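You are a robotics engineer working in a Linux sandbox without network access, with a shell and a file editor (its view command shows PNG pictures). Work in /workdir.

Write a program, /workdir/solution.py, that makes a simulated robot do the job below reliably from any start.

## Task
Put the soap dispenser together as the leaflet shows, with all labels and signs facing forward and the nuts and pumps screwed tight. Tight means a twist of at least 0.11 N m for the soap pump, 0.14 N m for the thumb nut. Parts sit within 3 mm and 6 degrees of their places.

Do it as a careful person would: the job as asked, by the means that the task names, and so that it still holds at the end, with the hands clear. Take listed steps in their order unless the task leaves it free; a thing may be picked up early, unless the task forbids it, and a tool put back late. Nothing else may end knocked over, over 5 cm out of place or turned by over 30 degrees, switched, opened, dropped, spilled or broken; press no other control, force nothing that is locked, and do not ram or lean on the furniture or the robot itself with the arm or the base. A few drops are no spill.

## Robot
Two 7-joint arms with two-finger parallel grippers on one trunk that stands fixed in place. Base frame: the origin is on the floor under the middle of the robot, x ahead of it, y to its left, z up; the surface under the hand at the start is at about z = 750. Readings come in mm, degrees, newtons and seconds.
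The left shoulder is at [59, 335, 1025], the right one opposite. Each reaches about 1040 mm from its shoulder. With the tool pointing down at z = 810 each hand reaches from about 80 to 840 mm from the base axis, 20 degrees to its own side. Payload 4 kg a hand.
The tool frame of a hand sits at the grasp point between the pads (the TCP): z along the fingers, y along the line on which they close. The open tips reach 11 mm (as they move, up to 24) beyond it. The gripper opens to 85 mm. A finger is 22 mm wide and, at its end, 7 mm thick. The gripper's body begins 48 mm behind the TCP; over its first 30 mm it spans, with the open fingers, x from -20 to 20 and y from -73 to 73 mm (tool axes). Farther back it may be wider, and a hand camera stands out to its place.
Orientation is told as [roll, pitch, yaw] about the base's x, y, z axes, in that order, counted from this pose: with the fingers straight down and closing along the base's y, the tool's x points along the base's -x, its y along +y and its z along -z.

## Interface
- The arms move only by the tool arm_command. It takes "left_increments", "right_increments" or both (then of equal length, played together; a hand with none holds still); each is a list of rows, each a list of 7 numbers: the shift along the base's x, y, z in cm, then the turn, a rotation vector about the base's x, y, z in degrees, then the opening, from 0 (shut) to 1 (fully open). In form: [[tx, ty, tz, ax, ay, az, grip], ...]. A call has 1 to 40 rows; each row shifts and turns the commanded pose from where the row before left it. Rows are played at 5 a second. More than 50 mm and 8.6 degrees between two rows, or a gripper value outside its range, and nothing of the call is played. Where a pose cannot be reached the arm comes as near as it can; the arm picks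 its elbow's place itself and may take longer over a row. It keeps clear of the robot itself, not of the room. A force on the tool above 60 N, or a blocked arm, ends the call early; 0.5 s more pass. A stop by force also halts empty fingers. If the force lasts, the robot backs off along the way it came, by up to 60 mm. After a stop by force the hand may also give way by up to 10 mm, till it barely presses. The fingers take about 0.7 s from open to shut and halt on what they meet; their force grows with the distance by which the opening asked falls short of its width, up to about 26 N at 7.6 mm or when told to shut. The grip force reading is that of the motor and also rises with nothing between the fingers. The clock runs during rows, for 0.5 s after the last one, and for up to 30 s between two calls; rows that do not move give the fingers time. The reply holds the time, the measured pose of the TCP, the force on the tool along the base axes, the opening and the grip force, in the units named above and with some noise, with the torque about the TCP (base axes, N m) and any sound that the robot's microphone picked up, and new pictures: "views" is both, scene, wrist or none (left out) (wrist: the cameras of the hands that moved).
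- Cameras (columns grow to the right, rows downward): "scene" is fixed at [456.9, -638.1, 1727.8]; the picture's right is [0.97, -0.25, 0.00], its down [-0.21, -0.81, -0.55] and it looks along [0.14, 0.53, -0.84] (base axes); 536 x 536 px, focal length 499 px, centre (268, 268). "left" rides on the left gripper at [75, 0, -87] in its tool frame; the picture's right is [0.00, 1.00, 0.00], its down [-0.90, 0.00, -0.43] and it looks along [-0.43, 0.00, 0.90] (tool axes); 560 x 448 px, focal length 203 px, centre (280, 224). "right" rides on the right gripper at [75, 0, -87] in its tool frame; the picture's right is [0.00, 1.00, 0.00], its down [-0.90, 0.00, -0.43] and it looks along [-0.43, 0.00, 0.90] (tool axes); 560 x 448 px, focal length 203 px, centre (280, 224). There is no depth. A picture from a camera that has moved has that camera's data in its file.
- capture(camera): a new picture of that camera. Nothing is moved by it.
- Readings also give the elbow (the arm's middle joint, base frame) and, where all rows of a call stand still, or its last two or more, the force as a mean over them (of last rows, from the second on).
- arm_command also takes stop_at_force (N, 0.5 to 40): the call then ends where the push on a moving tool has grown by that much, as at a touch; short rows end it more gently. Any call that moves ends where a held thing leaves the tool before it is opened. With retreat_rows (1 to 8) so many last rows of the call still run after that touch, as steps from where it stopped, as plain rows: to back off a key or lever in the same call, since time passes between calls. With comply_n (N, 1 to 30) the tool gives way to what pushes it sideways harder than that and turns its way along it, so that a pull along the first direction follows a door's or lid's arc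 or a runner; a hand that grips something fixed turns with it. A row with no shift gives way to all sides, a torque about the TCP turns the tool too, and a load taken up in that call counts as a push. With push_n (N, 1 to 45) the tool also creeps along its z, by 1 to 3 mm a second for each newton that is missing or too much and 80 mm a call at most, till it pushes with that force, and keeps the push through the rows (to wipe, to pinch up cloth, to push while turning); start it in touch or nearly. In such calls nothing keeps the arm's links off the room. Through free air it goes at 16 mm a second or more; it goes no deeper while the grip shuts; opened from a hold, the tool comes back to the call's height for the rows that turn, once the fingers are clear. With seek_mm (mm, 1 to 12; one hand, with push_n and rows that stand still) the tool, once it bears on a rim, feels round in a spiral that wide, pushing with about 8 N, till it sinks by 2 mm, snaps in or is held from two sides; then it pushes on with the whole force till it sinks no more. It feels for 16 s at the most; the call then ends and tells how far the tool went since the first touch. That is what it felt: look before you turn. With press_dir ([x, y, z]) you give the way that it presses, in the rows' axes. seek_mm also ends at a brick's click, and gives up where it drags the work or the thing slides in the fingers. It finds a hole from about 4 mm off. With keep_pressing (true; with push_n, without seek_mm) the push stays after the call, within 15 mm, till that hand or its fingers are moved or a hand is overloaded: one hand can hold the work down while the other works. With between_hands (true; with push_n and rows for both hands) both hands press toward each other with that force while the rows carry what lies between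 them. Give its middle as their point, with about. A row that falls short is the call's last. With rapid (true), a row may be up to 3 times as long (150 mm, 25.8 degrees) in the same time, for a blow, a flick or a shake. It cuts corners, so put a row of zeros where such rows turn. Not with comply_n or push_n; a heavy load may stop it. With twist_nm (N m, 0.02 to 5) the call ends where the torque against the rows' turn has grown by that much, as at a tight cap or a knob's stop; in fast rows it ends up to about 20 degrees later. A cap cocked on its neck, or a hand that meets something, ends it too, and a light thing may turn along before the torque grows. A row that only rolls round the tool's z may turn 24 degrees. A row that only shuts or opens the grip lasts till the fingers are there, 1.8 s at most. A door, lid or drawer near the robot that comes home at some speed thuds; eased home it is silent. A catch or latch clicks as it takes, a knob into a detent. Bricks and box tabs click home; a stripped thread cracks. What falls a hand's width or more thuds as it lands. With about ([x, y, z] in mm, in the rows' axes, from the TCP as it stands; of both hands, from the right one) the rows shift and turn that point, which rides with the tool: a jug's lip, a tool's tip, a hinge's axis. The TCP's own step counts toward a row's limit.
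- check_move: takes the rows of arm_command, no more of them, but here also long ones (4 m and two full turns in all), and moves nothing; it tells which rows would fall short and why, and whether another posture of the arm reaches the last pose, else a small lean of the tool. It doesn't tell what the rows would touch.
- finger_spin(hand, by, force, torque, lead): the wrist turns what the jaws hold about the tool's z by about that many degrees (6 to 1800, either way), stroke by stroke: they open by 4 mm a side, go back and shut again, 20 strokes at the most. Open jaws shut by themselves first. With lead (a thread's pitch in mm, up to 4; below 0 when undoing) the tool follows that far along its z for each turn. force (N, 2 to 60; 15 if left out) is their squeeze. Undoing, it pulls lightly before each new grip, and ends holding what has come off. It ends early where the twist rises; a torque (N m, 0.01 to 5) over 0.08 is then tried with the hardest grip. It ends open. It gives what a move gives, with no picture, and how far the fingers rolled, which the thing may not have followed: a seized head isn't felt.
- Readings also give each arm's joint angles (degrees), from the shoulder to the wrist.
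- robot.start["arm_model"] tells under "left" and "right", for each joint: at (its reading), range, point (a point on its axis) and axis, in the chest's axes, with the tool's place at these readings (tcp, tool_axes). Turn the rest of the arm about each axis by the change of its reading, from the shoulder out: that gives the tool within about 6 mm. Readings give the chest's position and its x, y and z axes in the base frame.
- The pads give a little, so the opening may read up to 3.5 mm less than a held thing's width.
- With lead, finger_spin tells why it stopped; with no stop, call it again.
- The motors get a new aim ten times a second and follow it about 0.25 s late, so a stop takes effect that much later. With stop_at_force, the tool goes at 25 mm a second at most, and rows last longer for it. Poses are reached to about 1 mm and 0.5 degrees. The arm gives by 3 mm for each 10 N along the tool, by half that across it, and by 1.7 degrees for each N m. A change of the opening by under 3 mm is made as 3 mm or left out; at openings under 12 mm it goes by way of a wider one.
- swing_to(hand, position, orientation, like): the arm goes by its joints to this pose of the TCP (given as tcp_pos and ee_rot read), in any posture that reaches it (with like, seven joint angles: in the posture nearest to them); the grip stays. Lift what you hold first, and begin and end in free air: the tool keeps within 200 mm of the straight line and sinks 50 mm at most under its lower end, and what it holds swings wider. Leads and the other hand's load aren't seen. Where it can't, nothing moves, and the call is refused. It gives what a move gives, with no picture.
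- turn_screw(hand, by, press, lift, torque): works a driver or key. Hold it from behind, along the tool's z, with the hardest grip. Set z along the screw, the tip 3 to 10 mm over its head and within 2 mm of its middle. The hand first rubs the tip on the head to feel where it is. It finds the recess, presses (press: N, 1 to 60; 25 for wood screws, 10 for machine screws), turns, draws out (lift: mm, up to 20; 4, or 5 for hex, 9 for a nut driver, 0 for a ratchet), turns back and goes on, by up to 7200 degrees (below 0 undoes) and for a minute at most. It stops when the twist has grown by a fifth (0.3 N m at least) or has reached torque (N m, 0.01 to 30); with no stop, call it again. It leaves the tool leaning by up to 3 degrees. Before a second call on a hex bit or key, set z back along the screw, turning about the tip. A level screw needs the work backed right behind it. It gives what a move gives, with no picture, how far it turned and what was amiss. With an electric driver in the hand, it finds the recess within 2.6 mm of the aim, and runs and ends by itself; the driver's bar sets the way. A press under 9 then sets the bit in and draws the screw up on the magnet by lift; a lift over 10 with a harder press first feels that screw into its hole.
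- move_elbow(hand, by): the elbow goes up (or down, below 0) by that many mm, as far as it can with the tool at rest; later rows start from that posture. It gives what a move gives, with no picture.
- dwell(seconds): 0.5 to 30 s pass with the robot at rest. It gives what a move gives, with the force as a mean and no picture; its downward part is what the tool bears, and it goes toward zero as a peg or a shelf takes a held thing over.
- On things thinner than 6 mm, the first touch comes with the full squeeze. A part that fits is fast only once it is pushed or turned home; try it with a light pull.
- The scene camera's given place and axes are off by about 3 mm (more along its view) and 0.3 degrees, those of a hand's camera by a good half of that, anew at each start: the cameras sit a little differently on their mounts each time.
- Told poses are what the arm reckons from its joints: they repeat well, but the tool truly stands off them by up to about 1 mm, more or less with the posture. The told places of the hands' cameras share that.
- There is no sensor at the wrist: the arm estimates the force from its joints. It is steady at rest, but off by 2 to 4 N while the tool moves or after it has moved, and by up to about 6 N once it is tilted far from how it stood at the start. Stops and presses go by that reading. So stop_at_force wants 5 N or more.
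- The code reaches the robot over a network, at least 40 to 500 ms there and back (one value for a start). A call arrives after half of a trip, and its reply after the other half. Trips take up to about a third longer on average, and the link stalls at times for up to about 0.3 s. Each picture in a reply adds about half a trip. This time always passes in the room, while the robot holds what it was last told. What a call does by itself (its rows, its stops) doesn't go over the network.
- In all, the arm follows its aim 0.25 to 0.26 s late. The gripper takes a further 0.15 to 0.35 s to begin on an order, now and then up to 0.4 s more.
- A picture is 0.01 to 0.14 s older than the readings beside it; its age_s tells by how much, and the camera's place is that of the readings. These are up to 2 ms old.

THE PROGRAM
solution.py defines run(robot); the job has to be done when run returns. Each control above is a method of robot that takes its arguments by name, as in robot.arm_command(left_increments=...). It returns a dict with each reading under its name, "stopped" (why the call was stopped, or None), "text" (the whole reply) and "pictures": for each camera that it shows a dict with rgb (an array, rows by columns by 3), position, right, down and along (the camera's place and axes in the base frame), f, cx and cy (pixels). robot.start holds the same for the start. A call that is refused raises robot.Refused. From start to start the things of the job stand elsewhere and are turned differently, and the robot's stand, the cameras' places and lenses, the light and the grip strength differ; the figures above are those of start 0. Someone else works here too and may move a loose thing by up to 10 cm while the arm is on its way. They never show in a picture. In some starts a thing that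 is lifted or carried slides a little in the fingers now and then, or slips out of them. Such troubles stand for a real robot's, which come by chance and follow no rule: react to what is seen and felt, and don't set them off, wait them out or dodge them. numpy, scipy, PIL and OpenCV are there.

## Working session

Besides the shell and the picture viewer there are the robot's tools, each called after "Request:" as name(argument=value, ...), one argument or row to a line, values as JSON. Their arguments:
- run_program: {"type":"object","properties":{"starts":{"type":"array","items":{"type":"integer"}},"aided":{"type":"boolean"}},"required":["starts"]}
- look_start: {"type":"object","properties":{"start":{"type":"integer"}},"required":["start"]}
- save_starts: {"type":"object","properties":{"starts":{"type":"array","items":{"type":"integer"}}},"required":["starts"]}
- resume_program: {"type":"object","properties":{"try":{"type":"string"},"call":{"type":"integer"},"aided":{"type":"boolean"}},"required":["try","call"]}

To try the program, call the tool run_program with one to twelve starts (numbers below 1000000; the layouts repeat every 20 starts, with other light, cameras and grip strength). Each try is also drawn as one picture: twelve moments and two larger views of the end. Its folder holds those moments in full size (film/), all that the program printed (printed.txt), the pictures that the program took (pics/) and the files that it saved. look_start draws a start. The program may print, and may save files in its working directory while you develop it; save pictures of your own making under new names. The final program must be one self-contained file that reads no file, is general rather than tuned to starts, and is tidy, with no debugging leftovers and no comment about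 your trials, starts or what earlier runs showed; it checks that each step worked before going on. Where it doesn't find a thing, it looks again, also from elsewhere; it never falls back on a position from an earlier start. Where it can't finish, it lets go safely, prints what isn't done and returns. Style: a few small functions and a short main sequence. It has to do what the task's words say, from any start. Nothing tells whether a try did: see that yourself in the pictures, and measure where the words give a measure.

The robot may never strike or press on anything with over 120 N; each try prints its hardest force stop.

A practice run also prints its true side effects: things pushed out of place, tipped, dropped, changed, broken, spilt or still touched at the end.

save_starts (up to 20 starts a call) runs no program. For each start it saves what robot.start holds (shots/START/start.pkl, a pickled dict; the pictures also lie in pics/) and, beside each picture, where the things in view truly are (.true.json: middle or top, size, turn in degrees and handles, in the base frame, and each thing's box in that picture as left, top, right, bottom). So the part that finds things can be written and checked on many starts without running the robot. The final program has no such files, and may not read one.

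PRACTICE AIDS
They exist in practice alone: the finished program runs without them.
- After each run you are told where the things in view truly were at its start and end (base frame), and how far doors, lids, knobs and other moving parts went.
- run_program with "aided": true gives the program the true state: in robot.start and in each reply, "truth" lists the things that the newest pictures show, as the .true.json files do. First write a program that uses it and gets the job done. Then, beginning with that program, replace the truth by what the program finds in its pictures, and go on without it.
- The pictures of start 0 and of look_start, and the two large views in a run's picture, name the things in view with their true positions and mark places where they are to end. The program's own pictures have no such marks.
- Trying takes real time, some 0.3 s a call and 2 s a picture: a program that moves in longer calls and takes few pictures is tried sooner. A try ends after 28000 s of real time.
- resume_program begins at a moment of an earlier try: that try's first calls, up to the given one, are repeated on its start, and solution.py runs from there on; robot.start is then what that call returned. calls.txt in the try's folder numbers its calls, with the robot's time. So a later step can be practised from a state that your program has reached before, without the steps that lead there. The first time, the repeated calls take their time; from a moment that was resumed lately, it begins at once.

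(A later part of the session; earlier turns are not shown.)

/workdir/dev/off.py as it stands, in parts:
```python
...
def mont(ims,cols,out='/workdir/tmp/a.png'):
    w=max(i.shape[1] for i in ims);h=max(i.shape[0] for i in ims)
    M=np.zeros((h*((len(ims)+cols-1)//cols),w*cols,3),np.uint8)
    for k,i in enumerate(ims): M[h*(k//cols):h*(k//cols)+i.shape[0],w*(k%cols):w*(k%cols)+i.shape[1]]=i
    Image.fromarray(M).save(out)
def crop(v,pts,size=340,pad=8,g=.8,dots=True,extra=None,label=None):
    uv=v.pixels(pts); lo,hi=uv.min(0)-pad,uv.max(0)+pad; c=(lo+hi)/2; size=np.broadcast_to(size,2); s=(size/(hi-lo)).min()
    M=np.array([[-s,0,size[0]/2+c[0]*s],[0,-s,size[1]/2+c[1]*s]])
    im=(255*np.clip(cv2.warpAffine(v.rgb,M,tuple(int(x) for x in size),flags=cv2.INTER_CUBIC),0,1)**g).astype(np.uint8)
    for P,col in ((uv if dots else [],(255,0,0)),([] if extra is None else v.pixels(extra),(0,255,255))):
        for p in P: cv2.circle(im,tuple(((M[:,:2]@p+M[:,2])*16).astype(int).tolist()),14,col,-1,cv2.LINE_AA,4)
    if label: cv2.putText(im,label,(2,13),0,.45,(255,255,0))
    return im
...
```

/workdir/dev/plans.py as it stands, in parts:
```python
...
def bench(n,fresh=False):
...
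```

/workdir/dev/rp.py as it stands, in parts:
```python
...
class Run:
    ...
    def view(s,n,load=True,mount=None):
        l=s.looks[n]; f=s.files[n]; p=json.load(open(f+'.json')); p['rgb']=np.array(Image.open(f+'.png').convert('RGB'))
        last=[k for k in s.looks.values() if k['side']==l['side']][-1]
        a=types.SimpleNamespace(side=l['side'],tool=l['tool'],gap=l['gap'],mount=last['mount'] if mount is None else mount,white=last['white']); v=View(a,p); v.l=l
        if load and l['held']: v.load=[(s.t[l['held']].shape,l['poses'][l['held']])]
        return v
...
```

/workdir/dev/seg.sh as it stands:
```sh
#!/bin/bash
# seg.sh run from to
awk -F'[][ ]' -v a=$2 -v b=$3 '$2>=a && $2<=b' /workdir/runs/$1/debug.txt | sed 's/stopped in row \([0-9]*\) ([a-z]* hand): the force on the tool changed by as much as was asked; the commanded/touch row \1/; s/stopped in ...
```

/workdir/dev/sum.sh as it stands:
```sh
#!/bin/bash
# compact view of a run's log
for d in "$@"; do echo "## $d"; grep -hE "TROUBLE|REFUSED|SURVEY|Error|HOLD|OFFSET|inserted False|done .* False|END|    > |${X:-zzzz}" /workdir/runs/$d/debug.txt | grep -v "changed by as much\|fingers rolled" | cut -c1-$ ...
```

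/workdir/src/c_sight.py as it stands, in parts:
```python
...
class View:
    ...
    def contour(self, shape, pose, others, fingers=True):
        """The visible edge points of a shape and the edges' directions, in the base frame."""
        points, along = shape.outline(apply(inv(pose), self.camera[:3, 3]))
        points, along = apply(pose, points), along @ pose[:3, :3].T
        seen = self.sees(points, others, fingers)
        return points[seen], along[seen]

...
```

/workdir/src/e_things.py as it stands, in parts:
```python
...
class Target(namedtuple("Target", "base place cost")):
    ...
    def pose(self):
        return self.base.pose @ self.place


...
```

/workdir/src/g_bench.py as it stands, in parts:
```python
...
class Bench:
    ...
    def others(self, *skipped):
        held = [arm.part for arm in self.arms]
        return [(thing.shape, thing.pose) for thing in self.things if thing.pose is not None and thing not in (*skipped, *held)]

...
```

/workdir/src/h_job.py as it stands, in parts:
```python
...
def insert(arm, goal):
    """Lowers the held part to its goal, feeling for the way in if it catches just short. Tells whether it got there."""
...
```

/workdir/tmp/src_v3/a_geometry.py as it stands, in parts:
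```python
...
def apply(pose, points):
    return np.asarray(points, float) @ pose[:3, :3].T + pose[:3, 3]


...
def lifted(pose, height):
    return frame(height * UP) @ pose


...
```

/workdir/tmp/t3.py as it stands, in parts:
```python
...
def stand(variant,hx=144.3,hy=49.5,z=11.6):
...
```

Request:
run_program(
  starts=[6,10,12,13,17,20],
  aided=true,
)

```text
start 6: the program ran to its end; ended at 3631 s after 1483 calls; force stops 0; side effects: none; picture: runs/041_start6/film.png
truly, at the start (base frame, mm): dispenser stand middle [427.0, -35.0, 817.0], turned -135.0 degrees; shampoo refill middle [543.0, 128.0, 774.0], turned 178.0 degrees; shampoo sign middle [430.0, 320.0, 772.0], turned -90.0 degrees; conditioner refill middle [545.0, 398.0, 825.0], turned -95.0 degrees; conditioner sign middle [430.0, 248.0, 772.0], turned -90.0 degrees; body wash refill middle [565.0, 320.0, 825.0], turned -87.0 degrees; body wash sign middle [430.0, 392.0, 772.0], turned -90.0 degrees; lock plate middle [628.0, -21.0, 774.0], turned -92.0 degrees; soap pump middle [531.0, -237.0, 842.0], turned -89.0 degrees; soap pump middle [532.0, -307.0, 842.0], turned -89.0 degrees; soap pump middle [533.0, -377.0, 842.0], turned -89.0 degrees; thumb nut middle [614.0, -331.0, 757.0], turned 27.0 degrees; thumb nut middle [631.0, -262.0, 757.0], turned 38.0 degrees; pump board middle [500.0, -307.0, 809.0], turned -89.0 degrees; plate rest middle [628.0, -21.0, 760.0], turned -92.0 degrees; refill board middle [505.0, 320.0, 758.0], turned -90.0 degrees
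truly, at the end (base frame, mm): dispenser stand middle [428.0, -35.0, 817.0], turned -135.0 degrees; shampoo refill middle [488.0, 4.0, 829.0], turned -136.0 degrees; shampoo sign middle [451.0, 40.0, 776.0], turned -135.0 degrees; conditioner refill middle [438.0, -46.0, 829.0], turned -136.0 degrees; body wash refill middle [389.0, -95.0, 829.0], turned -136.0 degrees; body wash sign middle [353.0, -59.0, 776.0], turned -135.0 degrees; lock plate middle [438.0, -46.0, 872.0], turned -135.0 degrees; soap pump middle [482.0, 10.0, 855.0], turned -138.0 degrees; soap pump middle [433.0, -40.0, 855.0], turned -138.0 degrees; soap pump middle [383.0, -90.0, 855.0], turned -133.0 degrees; thumb nut middle [350.0, -134.0, 883.0], turned 63.0 degrees; thumb nut middle [526.0, 43.0, 883.0], turned 72.0 degrees; pump board middle [500.0, -307.0, 809.0], turned -89.0 degrees; refill board middle [505.0, 320.0, 758.0], turned -90.0 degrees
shampoo refill: something is in the way
shampoo refill: something is in the way
shampoo refill: it slipped out of the fingers
right thumb nut: the right thumb nut is not where it was
The dispenser is complete.

start 10: the program ran to its end; ended at 4196 s after 1494 calls; force stops 0; side effects: none; picture: runs/041_start10/film.png
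truly, at the start (base frame, mm): dispenser stand middle [388.0, -97.0, 817.0], turned -89.0 degrees; shampoo refill middle [447.0, 132.0, 825.0], turned -164.0 degrees; shampoo sign middle [380.0, 220.0, 772.0], turned -90.0 degrees; conditioner refill middle [495.0, 298.0, 825.0], turned -95.0 degrees; conditioner sign middle [380.0, 148.0, 772.0], turned -90.0 degrees; body wash refill middle [515.0, 220.0, 825.0], turned -87.0 degrees; body wash sign middle [380.0, 292.0, 772.0], turned -90.0 degrees; lock plate middle [539.0, -58.0, 774.0], turned -91.0 degrees; soap pump middle [487.0, -335.0, 842.0], turned -90.0 degrees; soap pump middle [487.0, -405.0, 842.0], turned -90.0 degrees; soap pump middle [487.0, -475.0, 842.0], turned -90.0 degrees; thumb nut middle [510.0, -285.0, 762.0], turned 179.0 degrees; thumb nut middle [357.0, -281.0, 761.0], turned -173.0 degrees; pump board middle [455.0, -405.0, 809.0], turned -90.0 degrees; dispenser leaflet middle [751.0, -161.0, 883.0], turned -90.0 degrees; plate rest middle [539.0, -58.0, 760.0], turned -91.0 degrees
truly, at the end (base frame, mm): dispenser stand middle [389.0, -96.0, 817.0], turned -90.0 degrees; shampoo refill middle [403.0, -26.0, 829.0], turned -91.0 degrees; shampoo sign middle [352.0, -26.0, 776.0], turned -89.0 degrees; conditioner refill middle [404.0, -96.0, 829.0], turned -91.0 degrees; conditioner sign middle [353.0, -96.0, 776.0], turned -90.0 degrees; body wash refill middle [404.0, -166.0, 829.0], turned -91.0 degrees; body wash sign middle [353.0, -167.0, 776.0], turned -89.0 degrees; lock plate middle [403.0, -97.0, 872.0], turned -90.0 degrees; soap pump middle [395.0, -25.0, 855.0], turned -97.0 degrees; soap pump middle [396.0, -97.0, 855.0], turned -86.0 degrees; soap pump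 middle [396.0, -166.0, 855.0], turned -91.0 degrees; thumb nut middle [403.0, 29.0, 883.0], turned 119.0 degrees; thumb nut middle [404.0, -221.0, 883.0], turned -79.0 degrees; pump board middle [455.0, -405.0, 809.0], turned -90.0 degrees
left thumb nut: there is no room to take it
The dispenser is complete.

start 12: the program ran to its end; ended at 3600 s after 1516 calls; force stops 0; side effects: none; picture: runs/041_start12/film.png
truly, at the start (base frame, mm): dispenser stand middle [360.0, -35.0, 817.0], turned 91.0 degrees; shampoo refill middle [461.0, 76.0, 778.0], turned -179.0 degrees; shampoo sign middle [330.0, 270.0, 772.0], turned -90.0 degrees; conditioner refill middle [445.0, 348.0, 825.0], turned -95.0 degrees; conditioner sign middle [330.0, 198.0, 772.0], turned -90.0 degrees; body wash refill middle [465.0, 270.0, 825.0], turned -87.0 degrees; body wash sign middle [330.0, 342.0, 772.0], turned -90.0 degrees; lock plate middle [526.0, -33.0, 774.0], turned -87.0 degrees; soap pump middle [427.0, -329.0, 842.0], turned -96.0 degrees; soap pump middle [420.0, -398.0, 842.0], turned -96.0 degrees; soap pump middle [412.0, -468.0, 842.0], turned -96.0 degrees; thumb nut middle [285.0, -289.0, 761.0], turned -94.0 degrees; thumb nut middle [485.0, -240.0, 757.0], turned -132.0 degrees; refill board middle [405.0, 270.0, 758.0], turned -90.0 degrees; pump board middle [388.0, -395.0, 809.0], turned -96.0 degrees; plate rest middle [526.0, -33.0, 760.0], turned -87.0 degrees
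truly, at the end (base frame, mm): dispenser stand middle [360.0, -35.0, 817.0], turned 91.0 degrees; shampoo refill middle [346.0, -105.0, 829.0], turned 89.0 degrees; shampoo sign middle [397.0, -104.0, 776.0], turned 91.0 degrees; conditioner refill middle [345.0, -35.0, 829.0], turned 89.0 degrees; conditioner sign middle [396.0, -34.0, 776.0], turned 90.0 degrees; body wash refill middle [344.0, 35.0, 829.0], turned 89.0 degrees; body wash sign middle [396.0, 37.0, 776.0], turned 91.0 degrees; lock plate middle [346.0, -36.0, 872.0], turned -89.0 degrees; soap pump middle [353.0, -35.0, 855.0], turned 88.0 degrees; soap pump middle [352.0, 35.0, 855.0], turned 90.0 degrees; soap pump middle [354.0, -105.0, 855.0], turned 89.0 degrees; thumb nut middle [344.0, 90.0, 883.0], turned -125.0 degrees; thumb nut middle [347.0, -160.0, 883.0], turned -143.0 degrees; pump board middle [388.0, -395.0, 809.0], turned -96.0 degrees; refill board middle [405.0, 270.0, 758.0], turned -90.0 degrees
shampoo refill: the shampoo refill is not where it was
right thumb nut: something is in the way
The dispenser is complete.

start 13: the program ran to its end; ended at 3651 s after 1333 calls; force stops 0; side effects: none; picture: runs/041_start13/film.png
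truly, at the start (base frame, mm): dispenser stand middle [558.0, -24.0, 817.0], turned -88.0 degrees; shampoo refill middle [542.0, 256.0, 825.0], turned -1.0 degrees; shampoo sign middle [480.0, 320.0, 772.0], turned -90.0 degrees; conditioner refill middle [595.0, 398.0, 825.0], turned -95.0 degrees; conditioner sign middle [480.0, 248.0, 772.0], turned -90.0 degrees; body wash refill middle [615.0, 320.0, 825.0], turned -87.0 degrees; body wash sign middle [480.0, 392.0, 772.0], turned -90.0 degrees; lock plate middle [702.0, -47.0, 774.0], turned -81.0 degrees; soap pump middle [609.0, -268.0, 842.0], turned -99.0 degrees; soap pump middle [597.0, -337.0, 842.0], turned -99.0 degrees; soap pump middle [586.0, -407.0, 842.0], turned -99.0 degrees; thumb nut middle [664.0, -348.0, 765.0], turned 45.0 degrees; thumb nut middle [488.0, -216.0, 765.0], turned 167.0 degrees; refill board middle [555.0, 320.0, 758.0], turned -90.0 degrees; pump board middle [566.0, -332.0, 809.0], turned -99.0 degrees
truly, at the end (base frame, mm): dispenser stand middle [551.0, -13.0, 817.0], turned -85.0 degrees; shampoo refill middle [559.0, 58.0, 829.0], turned -85.0 degrees; shampoo sign middle [480.0, 320.0, 772.0], turned -90.0 degrees; conditioner refill middle [566.0, -12.0, 829.0], turned -85.0 degrees; conditioner sign middle [480.0, 248.0, 772.0], turned -90.0 degrees; body wash refill middle [573.0, -81.0, 829.0], turned -85.0 degrees; body wash sign middle [480.0, 392.0, 772.0], turned -90.0 degrees; lock plate middle [566.0, -11.0, 872.0], turned -85.0 degrees; soap pump middle [611.0, -270.0, 842.0], turned -99.0 degrees; soap pump middle [602.0, -341.0, 842.0], turned -96.0 degrees; soap pump middle [589.0, -408.0, 842.0], turned -99.0 degrees; thumb nut middle [554.0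, 113.0, 883.0], turned 55.0 degrees; thumb nut middle [578.0, -136.0, 883.0], turned 161.0 degrees; pump board middle [569.0, -335.0, 809.0], turned -99.0 degrees; refill board middle [555.0, 320.0, 758.0], turned -90.0 degrees
conditioner refill: it slipped out of the fingers
left thumb nut: the fingers did not close on it
left thumb nut: the fingers did not close on it
left thumb nut: the fingers did not close on it
left thumb nut: the fingers did not close on it
left thumb nut: the fingers did not close on it
left thumb nut: the fingers did not close on it
left thumb nut: the fingers did not close on it
left thumb nut: the fingers did not close on it
left thumb nut: the fingers did not close on it
Not done: left thumb nut, shampoo pump, conditioner pump, body wash pump, shampoo sign, conditioner sign, body wash sign

start 17: the program ran to its end; ended at 3371 s after 1410 calls; force stops 0; side effects: none; picture: runs/041_start17/film.png
truly, at the start (base frame, mm): dispenser stand middle [333.0, -16.0, 817.0], turned -61.0 degrees; shampoo refill middle [470.0, 237.0, 825.0], turned -84.0 degrees; shampoo sign middle [330.0, 320.0, 772.0], turned -90.0 degrees; conditioner refill middle [445.0, 398.0, 825.0], turned -95.0 degrees; conditioner sign middle [330.0, 248.0, 772.0], turned -90.0 degrees; body wash refill middle [465.0, 320.0, 825.0], turned -87.0 degrees; body wash sign middle [330.0, 392.0, 772.0], turned -90.0 degrees; lock plate middle [501.0, -7.0, 774.0], turned -90.0 degrees; soap pump middle [430.0, -252.0, 842.0], turned -101.0 degrees; soap pump middle [417.0, -320.0, 842.0], turned -101.0 degrees; soap pump middle [404.0, -389.0, 842.0], turned -101.0 degrees; thumb nut middle [310.0, -236.0, 765.0], turned 171.0 degrees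; thumb nut middle [514.0, -421.0, 757.0], turned 123.0 degrees; pump board middle [385.0, -314.0, 809.0], turned -101.0 degrees; refill board middle [405.0, 320.0, 758.0], turned -90.0 degrees; plate rest middle [501.0, -7.0, 760.0], turned -90.0 degrees
truly, at the end (base frame, mm): dispenser stand middle [334.0, -16.0, 817.0], turned -61.0 degrees; shampoo refill middle [313.0, 52.0, 829.0], turned -62.0 degrees; shampoo sign middle [268.0, 28.0, 776.0], turned -61.0 degrees; conditioner refill middle [347.0, -9.0, 829.0], turned -62.0 degrees; conditioner sign middle [302.0, -33.0, 776.0], turned -61.0 degrees; body wash refill middle [381.0, -70.0, 829.0], turned -62.0 degrees; body wash sign middle [336.0, -95.0, 776.0], turned -61.0 degrees; lock plate middle [346.0, -9.0, 872.0], turned -61.0 degrees; soap pump middle [306.0, 48.0, 855.0], turned -60.0 degrees; soap pump middle [340.0, -13.0, 855.0], turned -60.0 degrees; soap pump middle [374.0, -74.0, 855.0], turned -62.0 degrees; thumb nut middle [408.0, -118.0, 883.0], turned -172.0 degrees; thumb nut middle [286.0, 100.0, 883.0], turned -174.0 degrees; pump board middle [385.0, -314.0, 809.0], turned -101.0 degrees; refill board middle [405.0, 320.0, 758.0], turned -90.0 degrees; hand brush middle [740.0, -730.0, 819.0], turned 160.0 degrees
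The dispenser is complete.

start 20: the program ran to its end; ended at 4298 s after 1320 calls; force stops 0; side effects: none; picture: runs/041_start20/film.png
truly, at the start (base frame, mm): dispenser stand middle [540.0, -50.0, 817.0], turned -131.0 degrees; shampoo refill middle [605.0, 151.0, 825.0], turned -177.0 degrees; shampoo sign middle [530.0, 220.0, 772.0], turned -90.0 degrees; conditioner refill middle [645.0, 298.0, 825.0], turned -95.0 degrees; conditioner sign middle [530.0, 148.0, 772.0], turned -90.0 degrees; body wash refill middle [665.0, 220.0, 825.0], turned -87.0 degrees; body wash sign middle [530.0, 292.0, 772.0], turned -90.0 degrees; lock plate middle [720.0, -95.0, 774.0], turned -90.0 degrees; soap pump middle [640.0, -319.0, 842.0], turned -90.0 degrees; soap pump middle [640.0, -389.0, 842.0], turned -90.0 degrees; soap pump middle [639.0, -459.0, 842.0], turned -90.0 degrees; thumb nut middle [700.0, -515.0, 761.0], turned 26.0 degrees; thumb nut middle [575.0, -324.0, 765.0], turned 157.0 degrees; refill board middle [605.0, 220.0, 758.0], turned -90.0 degrees
truly, at the end (base frame, mm): dispenser stand middle [539.0, -50.0, 817.0], turned -131.0 degrees; shampoo refill middle [597.0, -7.0, 829.0], turned -131.0 degrees; shampoo sign middle [530.0, 220.0, 772.0], turned -90.0 degrees; conditioner refill middle [550.0, -60.0, 829.0], turned -130.0 degrees; conditioner sign middle [530.0, 148.0, 772.0], turned -90.0 degrees; body wash refill middle [504.0, -112.0, 829.0], turned -132.0 degrees; body wash sign middle [530.0, 292.0, 772.0], turned -90.0 degrees; lock plate middle [551.0, -59.0, 872.0], turned -131.0 degrees; soap pump middle [640.0, -319.0, 842.0], turned -90.0 degrees; soap pump middle [640.0, -389.0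, 842.0], turned -90.0 degrees; soap pump middle [639.0, -459.0, 842.0], turned -90.0 degrees; thumb nut middle [468.0, -154.0, 883.0], turned 148.0 degrees; thumb nut middle [619.0, 37.0, 886.0], turned 64.0 degrees; pump board middle [608.0, -389.0, 809.0], turned -90.0 degrees
left thumb nut: it is nowhere to be seen
left thumb nut: it is nowhere to be seen
left thumb nut: it is nowhere to be seen
left thumb nut: it is nowhere to be seen
left thumb nut: it is nowhere to be seen
left thumb nut: it is nowhere to be seen
left thumb nut: it is nowhere to be seen
left thumb nut: it is nowhere to be seen
left thumb nut: it is nowhere to be seen
left thumb nut: it is nowhere to be seen
left thumb nut: it is nowhere to be seen
left thumb nut: it is nowhere to be seen
Not done: left thumb nut, shampoo pump, conditioner pump, body wash pump, shampoo sign, conditioner sign, body wash sign
```

```bash
cd /workdir; W=190 X="PLAN|FINAL|UNDO|SCREW_" dev/sum.sh 041_start13 | grep -v "    > " | head -70
```

```text
## 041_start13
[0 0s] SURVEY
[39 144s] PLAN shampoo refill left grip [   0.     0.   133.2   -0.     0.  -165. ] to stand -70.0,16.0,12.0 y0.0 t0.0 rolls 32 -39 0.6s
[52 173s]  look l 570.9,46.5,1083.3 lean -0,-0 yaw 107 roll -44/-41 HOLD change [ 0.7 -0.  -0.4] [-0.6  0.4 -3.2] held ERR [-0.1  1.9  1.9] y1 T1
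[94 328s] PLAN conditioner refill left grip [   0.     0.   133.2   -0.     0.  -105. ] to stand 0.0,16.0,12.0 y0.0 t0.0 rolls -22 26 0.5s
[104 350s] TROUBLE it slipped out of the fingers @ read<play<follow<pick<advance<persist
[107 355s] SURVEY
[136 458s] PLAN conditioner refill left grip [   0.     0.   133.2   -0.     0.  -105. ] to stand 0.0,16.0,12.0 y0.0 t0.0 rolls -22 26 0.4s
[149 486s]  look l 570.1,-21.2,1082.5 lean -1,-2 yaw 167 roll 21/24 HOLD change [ 6.6 -0.7  3.1] [-0.1  3.2 -0.3] held ERR [-1.   1.4 17.8] y1 T2
[155 504s]  inserted False [-0.1 -0.1 18.4] [0.1 0.5 0.2]
[158 508s]  look l 565.7,-17.9,1085.9 lean -2,-1 yaw 166 roll 21/23 HOLD change [ 5.7 -0.1 -0.2] [-0.   2.5  0.8] held ERR [-1.2  1.5 17.1] y-0 T4
[163 524s]  inserted False [-0.2 -0.2 18.3] [ 0.  -0.  -0.1]
[166 528s]  look l 562.5,-15.4,1085.8 lean -2,0 yaw 167 roll 21/23 HOLD change [ 3.  -0.6  2.9] [ 0.1  1.3 -0.9] held ERR [-1.1  1.9 13.9] y1 T5
[171 542s]  look l 575.7,-25.1,935.6 lean 2,7 yaw 166 roll 20/23 HOLD change [-1.7  0.1 11.5] [-0.1 -2.5  0.6] held ERR [0.3 1.7 3.1] y-0 T2
[188 592s] PLAN conditioner refill right grip [ -0.    0.  133.2  -0.   -0.  -60. ] to stand 0.0,16.0,12.0 y0.0 t0.0 rolls -5 -5 0.8s
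[251 781s] PLAN body wash refill left grip [   0.     0.   133.2   -0.     0.  -120. ] to stand 70.0,16.0,12.0 y0.0 t0.0 rolls -21 14 0.4s
[264 812s]  look l 561.5,-82.4,1083.1 lean -5,-6 yaw 152 roll 12/14 HOLD change [ 0.1 -0.8 -0.8] [0.  0.3 4.9] held ERR [-0.8  1.6  2.3] y-1 T8
[304 939s] PLAN lock plate right grip [  0.   -0.   15.1   0.    0.  180. ] to stand 0.0,16.0,124.0 y180.0 t0.0 rolls 72 55 0.0s
[334 1027s] PLAN left thumb nut right grip [  0.8  -0.5  29.8   7.5  13.  150. ] to stand -125.0,16.0,132.5 y-90.0 t0.0 rolls -26 97 2.1s
[375 1163s] PLAN left thumb nut left grip [  0.   18.6  14.  -75.    0.   90. ] to pump board -72.8,-62.8,14.3 y135.0 t35.0 rolls 25 107 4.8s
[423 1310s] PLAN left thumb nut right grip [ -3.2  18.3  14.  -73.9 -13.  -80. ] to pump board -4.0,-60.0,14.3 y90.0 t35.0 rolls 149 19 2.3s
[448 1383s] PLAN left thumb nut right grip [ -13.4    7.7   -9.8  -75.  -129.9  150. ] to pump board 77.0,-60.0,19.1 y-90.0 t90.0 rolls -3 142 3.1s
[476 1472s] PLAN left thumb nut right grip [-16.1   0.   18.6  -0.  -60.  180. ] to pump board -72.8,-62.8,14.4 y45.0 t35.0 rolls 34 -129 1.6s
[500 1540s] PLAN left thumb nut right grip [ -0.    0.   26.8  -0.   -0.  -40. ] to stand -125.0,16.0,132.5 y0.0 t0.0 rolls 64 8 2.1s
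[529 1617s] SCREW_NUT left thumb nut [0.1 1.  9.7] [-0.  -0.  -3.4]
[661 1940s] FINAL left thumb nut False [0.  0.1 3.5] [ 0.  -0.  -4.7] ERR [0.5 0.4 3.5] y-159 T0
[661 1940s] SCREW_NUT left thumb nut [0.  0.1 3.5] [ 0.  -0.  -4.7]
[722 2084s] ===== done left thumb nut False
[731 2106s] PLAN right thumb nut right grip [   0.     0.    26.8   -0.     0.  -160. ] to stand 125.0,16.0,132.5 y90.0 t0.0 rolls -7 -5 2.0s
[754 2166s] SCREW_NUT right thumb nut [ 0.1 -0.   6.1] [-0.  -0.  89.4]
[845 2381s] FINAL right thumb nut True [ 0.1 -0.   0.3] [-0.  -0.   0.3] ERR [-0.4  0.3  0.3] y115 T0
[859 2425s] FINAL left thumb nut False [-0.   0.1  3.7] [ 0.  -0.  -8.8] ERR [0.1 0.2 3.7] y-160 T0
[859 2425s] SCREW_NUT left thumb nut [-0.   0.1  3.7] [ 0.  -0.  -8.8]
[939 2616s] FINAL left thumb nut False [-0.   0.1  3. ] [ 0.  -0.  -5.2] ERR [-0.1  0.8  3. ] y-153 T0
[939 2616s] SCREW_NUT left thumb nut [-0.   0.1  3. ] [ 0.  -0.  -5.2]
[1003 2770s] FINAL left thumb nut False [ 1.  -0.7  3. ] [-0.   0.  -0.3] ERR [-0.7 -0.4  3. ] y-146 T0
[1003 2770s] SCREW_NUT left thumb nut [ 1.  -0.7  3. ] [-0.   0.  -0.3]
[1070 2936s] FINAL left thumb nut False [-0.   0.   3.5] [ 0.  -0.  -9.1] ERR [ 0.  -0.3  3.5] y-152 T0
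[1070 2936s] SCREW_NUT left thumb nut [-0.   0.   3.5] [ 0.  -0.  -9.1]
[1140 3110s] FINAL left thumb nut False [ 0.  -0.   3.4] [-0.  -0.  -2.5] ERR [-0.3 -0.   3.4] y-144 T0
[1140 3110s] SCREW_NUT left thumb nut [ 0.  -0.   3.4] [-0.  -0.  -2.5]
[1209 3277s] FINAL left thumb nut False [-6.4  7.2  6.8] [81.3 45.8 45.8] ERR [ 4.3  0.6 -0.2] y-81 T0
[1209 3277s] SCREW_NUT left thumb nut [-6.4  7.2  6.8] [81.3 45.8 45.8]
[1218 3303s] TROUBLE the fingers did not close on it @ grasp<wind<screw_nut<advance<persist<assemble
[1223 3318s] FINAL left thumb nut False [-6.4  7.2  6.8] [81.3 45.8 45.8] ERR [ 2.8  0.3 -0.2] y-81 T0
[1223 3318s] SCREW_NUT left thumb nut [-6.4  7.2  6.8] [81.3 45.8 45.8]
[1232 3344s] TROUBLE the fingers did not close on it @ grasp<wind<screw_nut<advance<persist<assemble
[1237 3359s] FINAL left thumb nut False [-6.4  7.2  6.8] [81.3 45.8 45.8] ERR [ 3.8  0.7 -0.2] y-81 T0
[1237 3359s] SCREW_NUT left thumb nut [-6.4  7.2  6.8] [81.3 45.8 45.8]
[1246 3384s] TROUBLE the fingers did not close on it @ grasp<wind<screw_nut<advance<persist<assemble
[1246 3384s] ===== done left thumb nut False
[1251 3399s] FINAL left thumb nut False [-6.4  7.2  6.8] [81.3 45.8 45.8] ERR [ 9.8  0.3 -0.2] y-83 T0
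[1251 3399s] SCREW_NUT left thumb nut [-6.4  7.2  6.8] [81.3 45.8 45.8]
[1260 3427s] TROUBLE the fingers did not close on it @ grasp<wind<screw_nut<advance<persist<assemble
[1265 3442s] FINAL left thumb nut False [-6.4  7.2  6.8] [81.3 45.8 45.8] ERR [ 9.9  0.6 -0.2] y-83 T0
[1265 3442s] SCREW_NUT left thumb nut [-6.4  7.2  6.8] [81.3 45.8 45.8]
[1274 3470s] TROUBLE the fingers did not close on it @ grasp<wind<screw_nut<advance<persist<assemble
[1279 3486s] FINAL left thumb nut False [-6.4  7.2  6.8] [81.3 45.8 45.8] ERR [ 9.6  0.6 -0.2] y-82 T0
[1279 3486s] SCREW_NUT left thumb nut [-6.4  7.2  6.8] [81.3 45.8 45.8]
[1288 3514s] TROUBLE the fingers did not close on it @ grasp<wind<screw_nut<advance<persist<assemble
[1288 3514s] ===== done left thumb nut False
[1293 3530s] FINAL left thumb nut False [-6.4  7.2  6.8] [81.3 45.8 45.8] ERR [ 9.8  1.1 -0.2] y-83 T0
[1293 3530s] SCREW_NUT left thumb nut [-6.4  7.2  6.8] [81.3 45.8 45.8]
[1302 3557s] TROUBLE the fingers did not close on it @ grasp<wind<screw_nut<advance<persist<assemble
[1307 3572s] FINAL left thumb nut False [-6.4  7.2  6.8] [81.3 45.8 45.8] ERR [ 8.5  1.2 -0.2] y-83 T0
[1307 3572s] SCREW_NUT left thumb nut [-6.4  7.2  6.8] [81.3 45.8 45.8]
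[1316 3601s] TROUBLE the fingers did not close on it @ grasp<wind<screw_nut<advance<persist<assemble
[1321 3616s] FINAL left thumb nut False [-6.4  7.2  6.8] [81.3 45.8 45.8] ERR [ 7.3  0.6 -0.2] y-82 T0
[1321 3616s] SCREW_NUT left thumb nut [-6.4  7.2  6.8] [81.3 45.8 45.8]
[1330 3644s] TROUBLE the fingers did not close on it @ grasp<wind<screw_nut<advance<persist<assemble
```

```bash
cd /workdir && W=190 X="PLAN|FINAL|UNDO|SCREW_" dev/sum.sh 041_start20 | grep -v "    > " | head -50; W=190 X="PLAN|FINAL|UNDO|SCREW_" dev/sum.sh 041_start10 | grep -v "    > " | head -70
```

```text
## 041_start20
[0 0s] SURVEY
[36 134s] PLAN shampoo refill left grip [ -0.    0.  133.2  -0.   -0.  -60. ] to stand -70.0,16.0,12.0 y0.0 t0.0 rolls -33 26 0.5s
[87 272s] PLAN conditioner refill left grip [  0.    0.  133.2  -0.    0.  -90. ] to stand 0.0,16.0,12.0 y0.0 t0.0 rolls 4 2 0.5s
[139 413s] PLAN body wash refill left grip [   0.     0.   133.2   -0.     0.  -105. ] to stand 70.0,16.0,12.0 y0.0 t0.0 rolls 4 -7 0.5s
[170 497s] PLAN lock plate right grip [  0.   -0.   15.1   0.    0.  180. ] to stand 0.0,16.0,124.0 y180.0 t0.0 rolls 67 14 0.0s
[200 586s] PLAN left thumb nut right grip [ -5.2  -4.4  28.8  19.3 -23.   40. ] to stand -125.0,16.0,132.5 y90.0 t0.0 rolls -57 110 1.7s
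[224 660s] SURVEY
[298 916s] TROUBLE it is nowhere to be seen @ locate<advance<persist<assemble<run<run<<module>
[304 937s] SURVEY
[376 1185s] TROUBLE it is nowhere to be seen @ locate<advance<persist<assemble<run<run<<module>
[382 1206s] SURVEY
[454 1454s] TROUBLE it is nowhere to be seen @ locate<advance<persist<assemble<run<run<<module>
[454 1454s] ===== done left thumb nut False
[469 1506s] PLAN right thumb nut right grip [  3.9  21.9  12.  -88.6  15.6  80. ] to pump board 4.0,-60.0,14.3 y-89.6 t35.0 rolls -63 152 0.6s
[494 1575s] PLAN right thumb nut right grip [-0.  -0.  26.8  0.  -0.  70. ] to stand 125.0,16.0,132.5 y-90.0 t0.0 rolls 65 -3 1.4s
[519 1638s] SCREW_NUT right thumb nut [ 0.1 -0.   6.5] [  0.   -0.  -91.3]
[616 1859s] FINAL right thumb nut True [ 0.  -0.   0.5] [ 0.  -0.  -0.4] ERR [0.2 0.5 0.5] y80 T0
[622 1880s] SURVEY
[694 2130s] TROUBLE it is nowhere to be seen @ locate<advance<persist<assemble<run<run<<module>
[700 2151s] SURVEY
[772 2398s] TROUBLE it is nowhere to be seen @ locate<advance<persist<assemble<run<run<<module>
[778 2418s] SURVEY
[850 2664s] TROUBLE it is nowhere to be seen @ locate<advance<persist<assemble<run<run<<module>
[850 2664s] ===== done left thumb nut False
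[856 2684s] SURVEY
[928 2937s] TROUBLE it is nowhere to be seen @ locate<advance<persist<assemble<run<run<<module>
[934 2958s] SURVEY
[1006 3208s] TROUBLE it is nowhere to be seen @ locate<advance<persist<assemble<run<run<<module>
[1012 3229s] SURVEY
[1084 3475s] TROUBLE it is nowhere to be seen @ locate<advance<persist<assemble<run<run<<module>
[1084 3475s] ===== done left thumb nut False
[1090 3496s] SURVEY
[1162 3743s] TROUBLE it is nowhere to be seen @ locate<advance<persist<assemble<run<run<<module>
[1168 3764s] SURVEY
[1240 4015s] TROUBLE it is nowhere to be seen @ locate<advance<persist<assemble<run<run<<module>
[1246 4036s] SURVEY
[1318 4290s] TROUBLE it is nowhere to be seen @ locate<advance<persist<assemble<run<run<<module>
[1318 4290s] ===== done left thumb nut False
[1320 4297s] END cpu 474
## 041_start10
[0 0s] SURVEY
[44 162s] PLAN shampoo refill left grip [   0.     0.   133.2   -0.     0.  -105. ] to stand -70.0,16.0,12.0 y0.0 t0.0 rolls -53 40 0.9s
[81 273s] PLAN conditioner refill left grip [   0.     0.   133.2   -0.     0.  -120. ] to stand 0.0,16.0,12.0 y0.0 t0.0 rolls -22 29 0.4s
[142 463s] PLAN body wash refill left grip [   0.     0.   133.2   -0.     0.  -135. ] to stand 70.0,16.0,12.0 y0.0 t0.0 rolls -19 17 0.5s
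[192 619s] PLAN lock plate right grip [  0.   -0.   15.1   0.    0.  180. ] to stand 0.0,16.0,124.0 y180.0 t0.0 rolls 51 47 0.0s
[235 758s] TROUBLE there is no room to take it @ plan<advance<persist<assemble<run<run
[251 813s] PLAN left thumb nut right grip [   0.     0.    26.8   -0.     0.  -100. ] to pump board 70.0,-60.0,8.0 y-45.3 t0.0 rolls 27 -51 2.0s
[276 886s] PLAN left thumb nut right grip [   0.     0.    26.8   -0.     0.  -100. ] to stand -125.0,16.0,132.5 y45.0 t0.0 rolls -52 -18 1.4s
[299 949s] SCREW_NUT left thumb nut [ 0.1 -0.1  5.8] [-0.  -0.  44.5]
[394 1185s] FINAL left thumb nut True [ 0.  -0.1  0.3] [-0.  -0.  -0.2] ERR [ 1.1 -0.2  0.3] y151 T0
[407 1225s] PLAN right thumb nut right grip [  0.   19.8   9.  -90.    0.   90. ] to pump board 74.0,-60.0,14.3 y-90.0 t35.0 rolls 59 155 0.7s
[434 1299s] PLAN right thumb nut right grip [ -0.    0.   26.8  -0.   -0.  -50. ] to stand 125.0,16.0,132.5 y0.0 t0.0 rolls -45 13 1.4s
[457 1363s] SCREW_NUT right thumb nut [ 0.  -0.   5.6] [-0.  -0.  -0.3]
[542 1572s] FINAL right thumb nut True [ 0.  -0.  -0.4] [-0.  -0.  -0.8] ERR [ 0.5 -0.  -0.4] y-11 T0
[546 1590s] PLAN shampoo pump right grip [  0.    0.   25.6  -0.    0.  -90. ] to stand -70.0,16.0,138.0 y0.0 t0.0 rolls -9 -49 0.6s
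[570 1660s] SCREW_PUMP shampoo pump [ 0.  -0.2  5.4] [-0.  -0.  -0.4]
[618 1780s] FINAL shampoo pump False [ 0.1 -0.1 -0.9] [ -0.  -0. -15.] ERR [ 0.6 -0.2  0.1] y-2 T0
[618 1780s] UNDO_PUMP shampoo pump [ 0.1 -0.1 -0.9] [ -0.  -0. -15.]
[664 1900s] SCREW_PUMP shampoo pump [ 0.1 -0.1  5.4] [ 0.  -0.  11.4]
[714 2025s] FINAL shampoo pump True [ 0.1 -0.1 -0.8] [ 0.   0.  -3.3] ERR [ 0.3 -0.6  0.2] y4 T0
[720 2050s] PLAN conditioner pump right grip [  0.    0.   25.6  -0.    0.  -90. ] to stand 0.0,16.0,138.0 y0.0 t0.0 rolls -0 -43 0.5s
[746 2126s] SCREW_PUMP conditioner pump [ 0.1 -0.   5.2] [-0.  -0.   1.1]
[792 2243s] FINAL conditioner pump False [ 0.1 -0.  -0.9] [  0.   -0.  -16.9] ERR [ 0.3 -0.1  0.1] y-1 T0
[792 2243s] UNDO_PUMP conditioner pump [ 0.1 -0.  -0.9] [  0.   -0.  -16.9]
[832 2349s] SCREW_PUMP conditioner pump [ 0.1 -0.1  5.5] [ 0.  -0.   9.3]
[878 2466s] FINAL conditioner pump False [ 0.1 -0.1 -0.8] [ -0.   -0.  -10.5] ERR [0.1 0.2 0.2] y-0 T0
[878 2466s] UNDO_PUMP conditioner pump [ 0.1 -0.1 -0.8] [ -0.   -0.  -10.5]
[918 2572s] SCREW_PUMP conditioner pump [-0.   0.   5.2] [ 0.  -0.  14.6]
[964 2688s] FINAL conditioner pump False [ 0.  -0.1 -1. ] [ 0.  -0.  -6.1] ERR [0.  0.7 0. ] y-2 T0
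[964 2688s] UNDO_PUMP conditioner pump [ 0.  -0.1 -1. ] [ 0.  -0.  -6.1]
[1004 2792s] SCREW_PUMP conditioner pump [-0.1  0.   5.3] [ 0.   0.  19.7]
[1043 2888s] ===== done conditioner pump False
[1050 2908s] PLAN body wash pump right grip [  0.    0.   25.6  -0.    0.  -90. ] to stand 70.0,16.0,138.0 y0.0 t0.0 rolls 9 -35 0.5s
[1076 2985s] SCREW_PUMP body wash pump [ 0.7 -0.7  5.4] [-0.  -0.   0.2]
[1122 3100s] FINAL body wash pump False [ 0.1 -0.1 -0.7] [  0.   -0.  -16.9] ERR [ 0.6 -0.3  0.3] y-2 T0
[1122 3100s] UNDO_PUMP body wash pump [ 0.1 -0.1 -0.7] [  0.   -0.  -16.9]
[1162 3205s] SCREW_PUMP body wash pump [0.  0.  5.6] [-0.  -0.  10.7]
[1208 3320s] FINAL body wash pump False [ 0.  -0.  -0.9] [ 0.  -0.  -7.1] ERR [ 0.5 -0.3  0.1] y0 T0
[1208 3320s] UNDO_PUMP body wash pump [ 0.  -0.  -0.9] [ 0.  -0.  -7.1]
[1248 3426s] SCREW_PUMP body wash pump [0.1 0.  5.2] [ 0.   0.  18.5]
[1294 3541s] FINAL body wash pump True [ 0.1 -0.  -1.1] [-0. -0. -2.] ERR [ 0.6  0.1 -0.1] y-1 T0
[1298 3560s] FINAL conditioner pump True [ 0.1 -0.1 -0.9] [ 0.  -0.   3.7] ERR [-0.2  0.3  0.1] y-0 T0
[1313 3614s] PLAN shampoo sign right grip [-0.  -6.8 33.3 24.  -0.  90. ] to stand -70.0,-35.0,12.0 y0.0 t0.0 rolls 82 48 0.1s
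[1370 3793s] PLAN conditioner sign right grip [-0.  -6.8 33.3 24.  -0.  90. ] to stand 0.0,-35.0,12.0 y0.0 t0.0 rolls 75 34 0.3s
[1421 3964s] PLAN body wash sign left grip [  0.    0.   34.8  -0.    0.  -90. ] to refill board 72.0,-75.0,8.0 y180.0 t0.0 rolls 27 -134 1.2s
[1454 4067s] PLAN body wash sign left grip [-0.  -6.8 33.3 24.  -0.  90. ] to stand 70.0,-35.0,12.0 y0.0 t0.0 rolls 23 -74 0.3s
[1494 4196s] END cpu 236
```

```bash
cd /workdir && dev/seg.sh 041_start20 200 226 175; cat > tmp/d6.py <<'E'
import sys; sys.path.insert(0,'/workdir/dev')
from reg import *
ims=[]
for run,lo,hi in (('041_start20',218,224),('041_start13',524,529),('041_start13',655,661),('041_start13',850,859)):
    R=Run(run); N=[n for n in R.looks if lo<=n<=hi][:3]
    for n in N:
        v=R.view(n); b=R.bench(n); t=R.t['left thumb nut']; truth=[u for u in R.looks[n]['truth'] if 'nut' in u['name']]
        at=b.stand.pose@t.place; u=min(truth,key=lambda u:norm(at[:3,3]-u['centre'])); t.pose=lifted(at,u['centre'][2]-7-at[2,3])
        P_=v.contour(t.shape,t.pose,b.others(t))[0]
        ims.append(crop(v,apply(t.pose,t.shape.cloud),(270,270),10,1,False,P_,'%s %d z%d t%d'%(run[-2:],n,u['centre'][2],u['tilt'])))
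mont(ims,5)
E
python3 tmp/d6.py
```

```text
[200 586s]  look r 545.1,-271.1,976.7 lean 0,0 yaw -59 roll 87/107
[200 586s]   find pump board 2 v True q 0.73/0.73 n1 608.0,-388.4,750.0 y-90.3 t0.0 ERR [-0.   0.6  0. ] y-0 T0 0.1s
[200 586s]   find left thumb nut 2 v True q 0.80/0.80 n1 575.3,-323.4,758.4 y0.1 t0.0 ERR [0.3 0.6 0.4] y-157 T0 0.1s
[200 586s]   orient left thumb nut True 81/0 81/0 71/-8 59/-1 58/-2 61/0 55/0 58/0 61/-2 61/-2 62/0 61/0 64/0 58/0 56/0 575.3,-323.4,758.4 y-0.8 t0.0 ERR [0.3 0.6 0.4] y-158 T
[200 586s] IN_PLACE left thumb nut False [ 308.1  191.7 -117.6] [ -0.    0.  130.4]
[200 586s] IN_PLACE left thumb nut False [ 308.1  191.7 -117.6] [ -0.    0.  130.4]
[200 586s] PLAN left thumb nut right grip [ -5.2  -4.4  28.8  19.3 -23.   40. ] to stand -125.0,16.0,132.5 y90.0 t0.0 rolls -57 110 1.7s
[203 599s]  look r 571.9,-326.7,976.5 lean 18,-23 yaw 39 roll -108/-115
[203 599s]   find left thumb nut 1 v True q 0.81/0.81 n1 576.2,-323.7,758.6 y-0.5 t0.0 ERR [1.2 0.3 0.6] y-158 T0 0.1s
[206 610s]  look r 570.8,-328.1,811.5 lean 19,-23 yaw 40 roll -84/-70
[206 610s]   find left thumb nut 2 v True q 0.75/0.75 n1 576.4,-324.1,758.3 y-0.8 t0.0 ERR [ 1.4 -0.1  0.3] y-158 T0 0.1s
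[209 616s]  picked left thumb nut r 571.4,-328.8,793.2 lean 19,-23 yaw 39 roll -82/-62 gap 21.6
[213 629s]  look r 628.5,36.7,976.9 lean -0,-30 yaw -1 roll 104/118 held ERR [ 1.1 -1.3  0. ] y-157 T0
[213 629s]   find stand 1 v True q 0.73/0.73 n1 539.0,-49.2,750.0 y-131.1 t0.0 ERR [-1.   0.8  0.5] y-0 T0 0.0s
[216 635s]  look r 626.9,34.4,924.5 lean -0,-30 yaw -1 roll 98/112 held ERR [ 1.5 -0.6 -0.4] y-157 T0
[216 635s]   find stand 2 v True q 0.75/0.75 n1 539.2,-49.4,750.0 y-131.0 t0.0 ERR [-0.8  0.6  0.5] y-0 T0 0.1s
[216 635s]  insert goal 626.7,34.5,910.4 aim err [ 0.2 -0.1  0.9] [ 0.1 -0.   0.1]
[217 639s]    > r touch row 11 [626.0, 35.0, 912.6] F [-0.8, -3.5, -0.8] [0.27, -0.22, 0.21] gap 21.6
[217 639s]  inserted True [-0.7  0.5  2.2] [ 0.1 -0.3 -0.1]
[217 639s]  let go r 626.0,35.0,912.6 lean -0,-30 yaw -1 roll 96/110 -125.0,15.2,134.7 y89.9 t0.3
[222 652s]  look r 649.4,-22.0,975.0 lean 0,-1 yaw 105 roll -105/-105
[224 660s]  look r 582.9,67.8,975.2 lean -0,-0 yaw -35 roll 97/105
[224 660s]   find stand 2 v True q 0.75/0.75 n1 539.3,-48.5,750.0 y-131.1 t0.0 ERR [-0.7  1.5  0.5] y-0 T0 0.2s
[224 660s]   find left thumb nut 2 v False q 0.17/0.17 n9 632.9,35.7,884.7 y-41.2 t0.3 ERR [13.9 -1.3  5.7] y-106 T86 0.8s
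[224 660s] SURVEY
```

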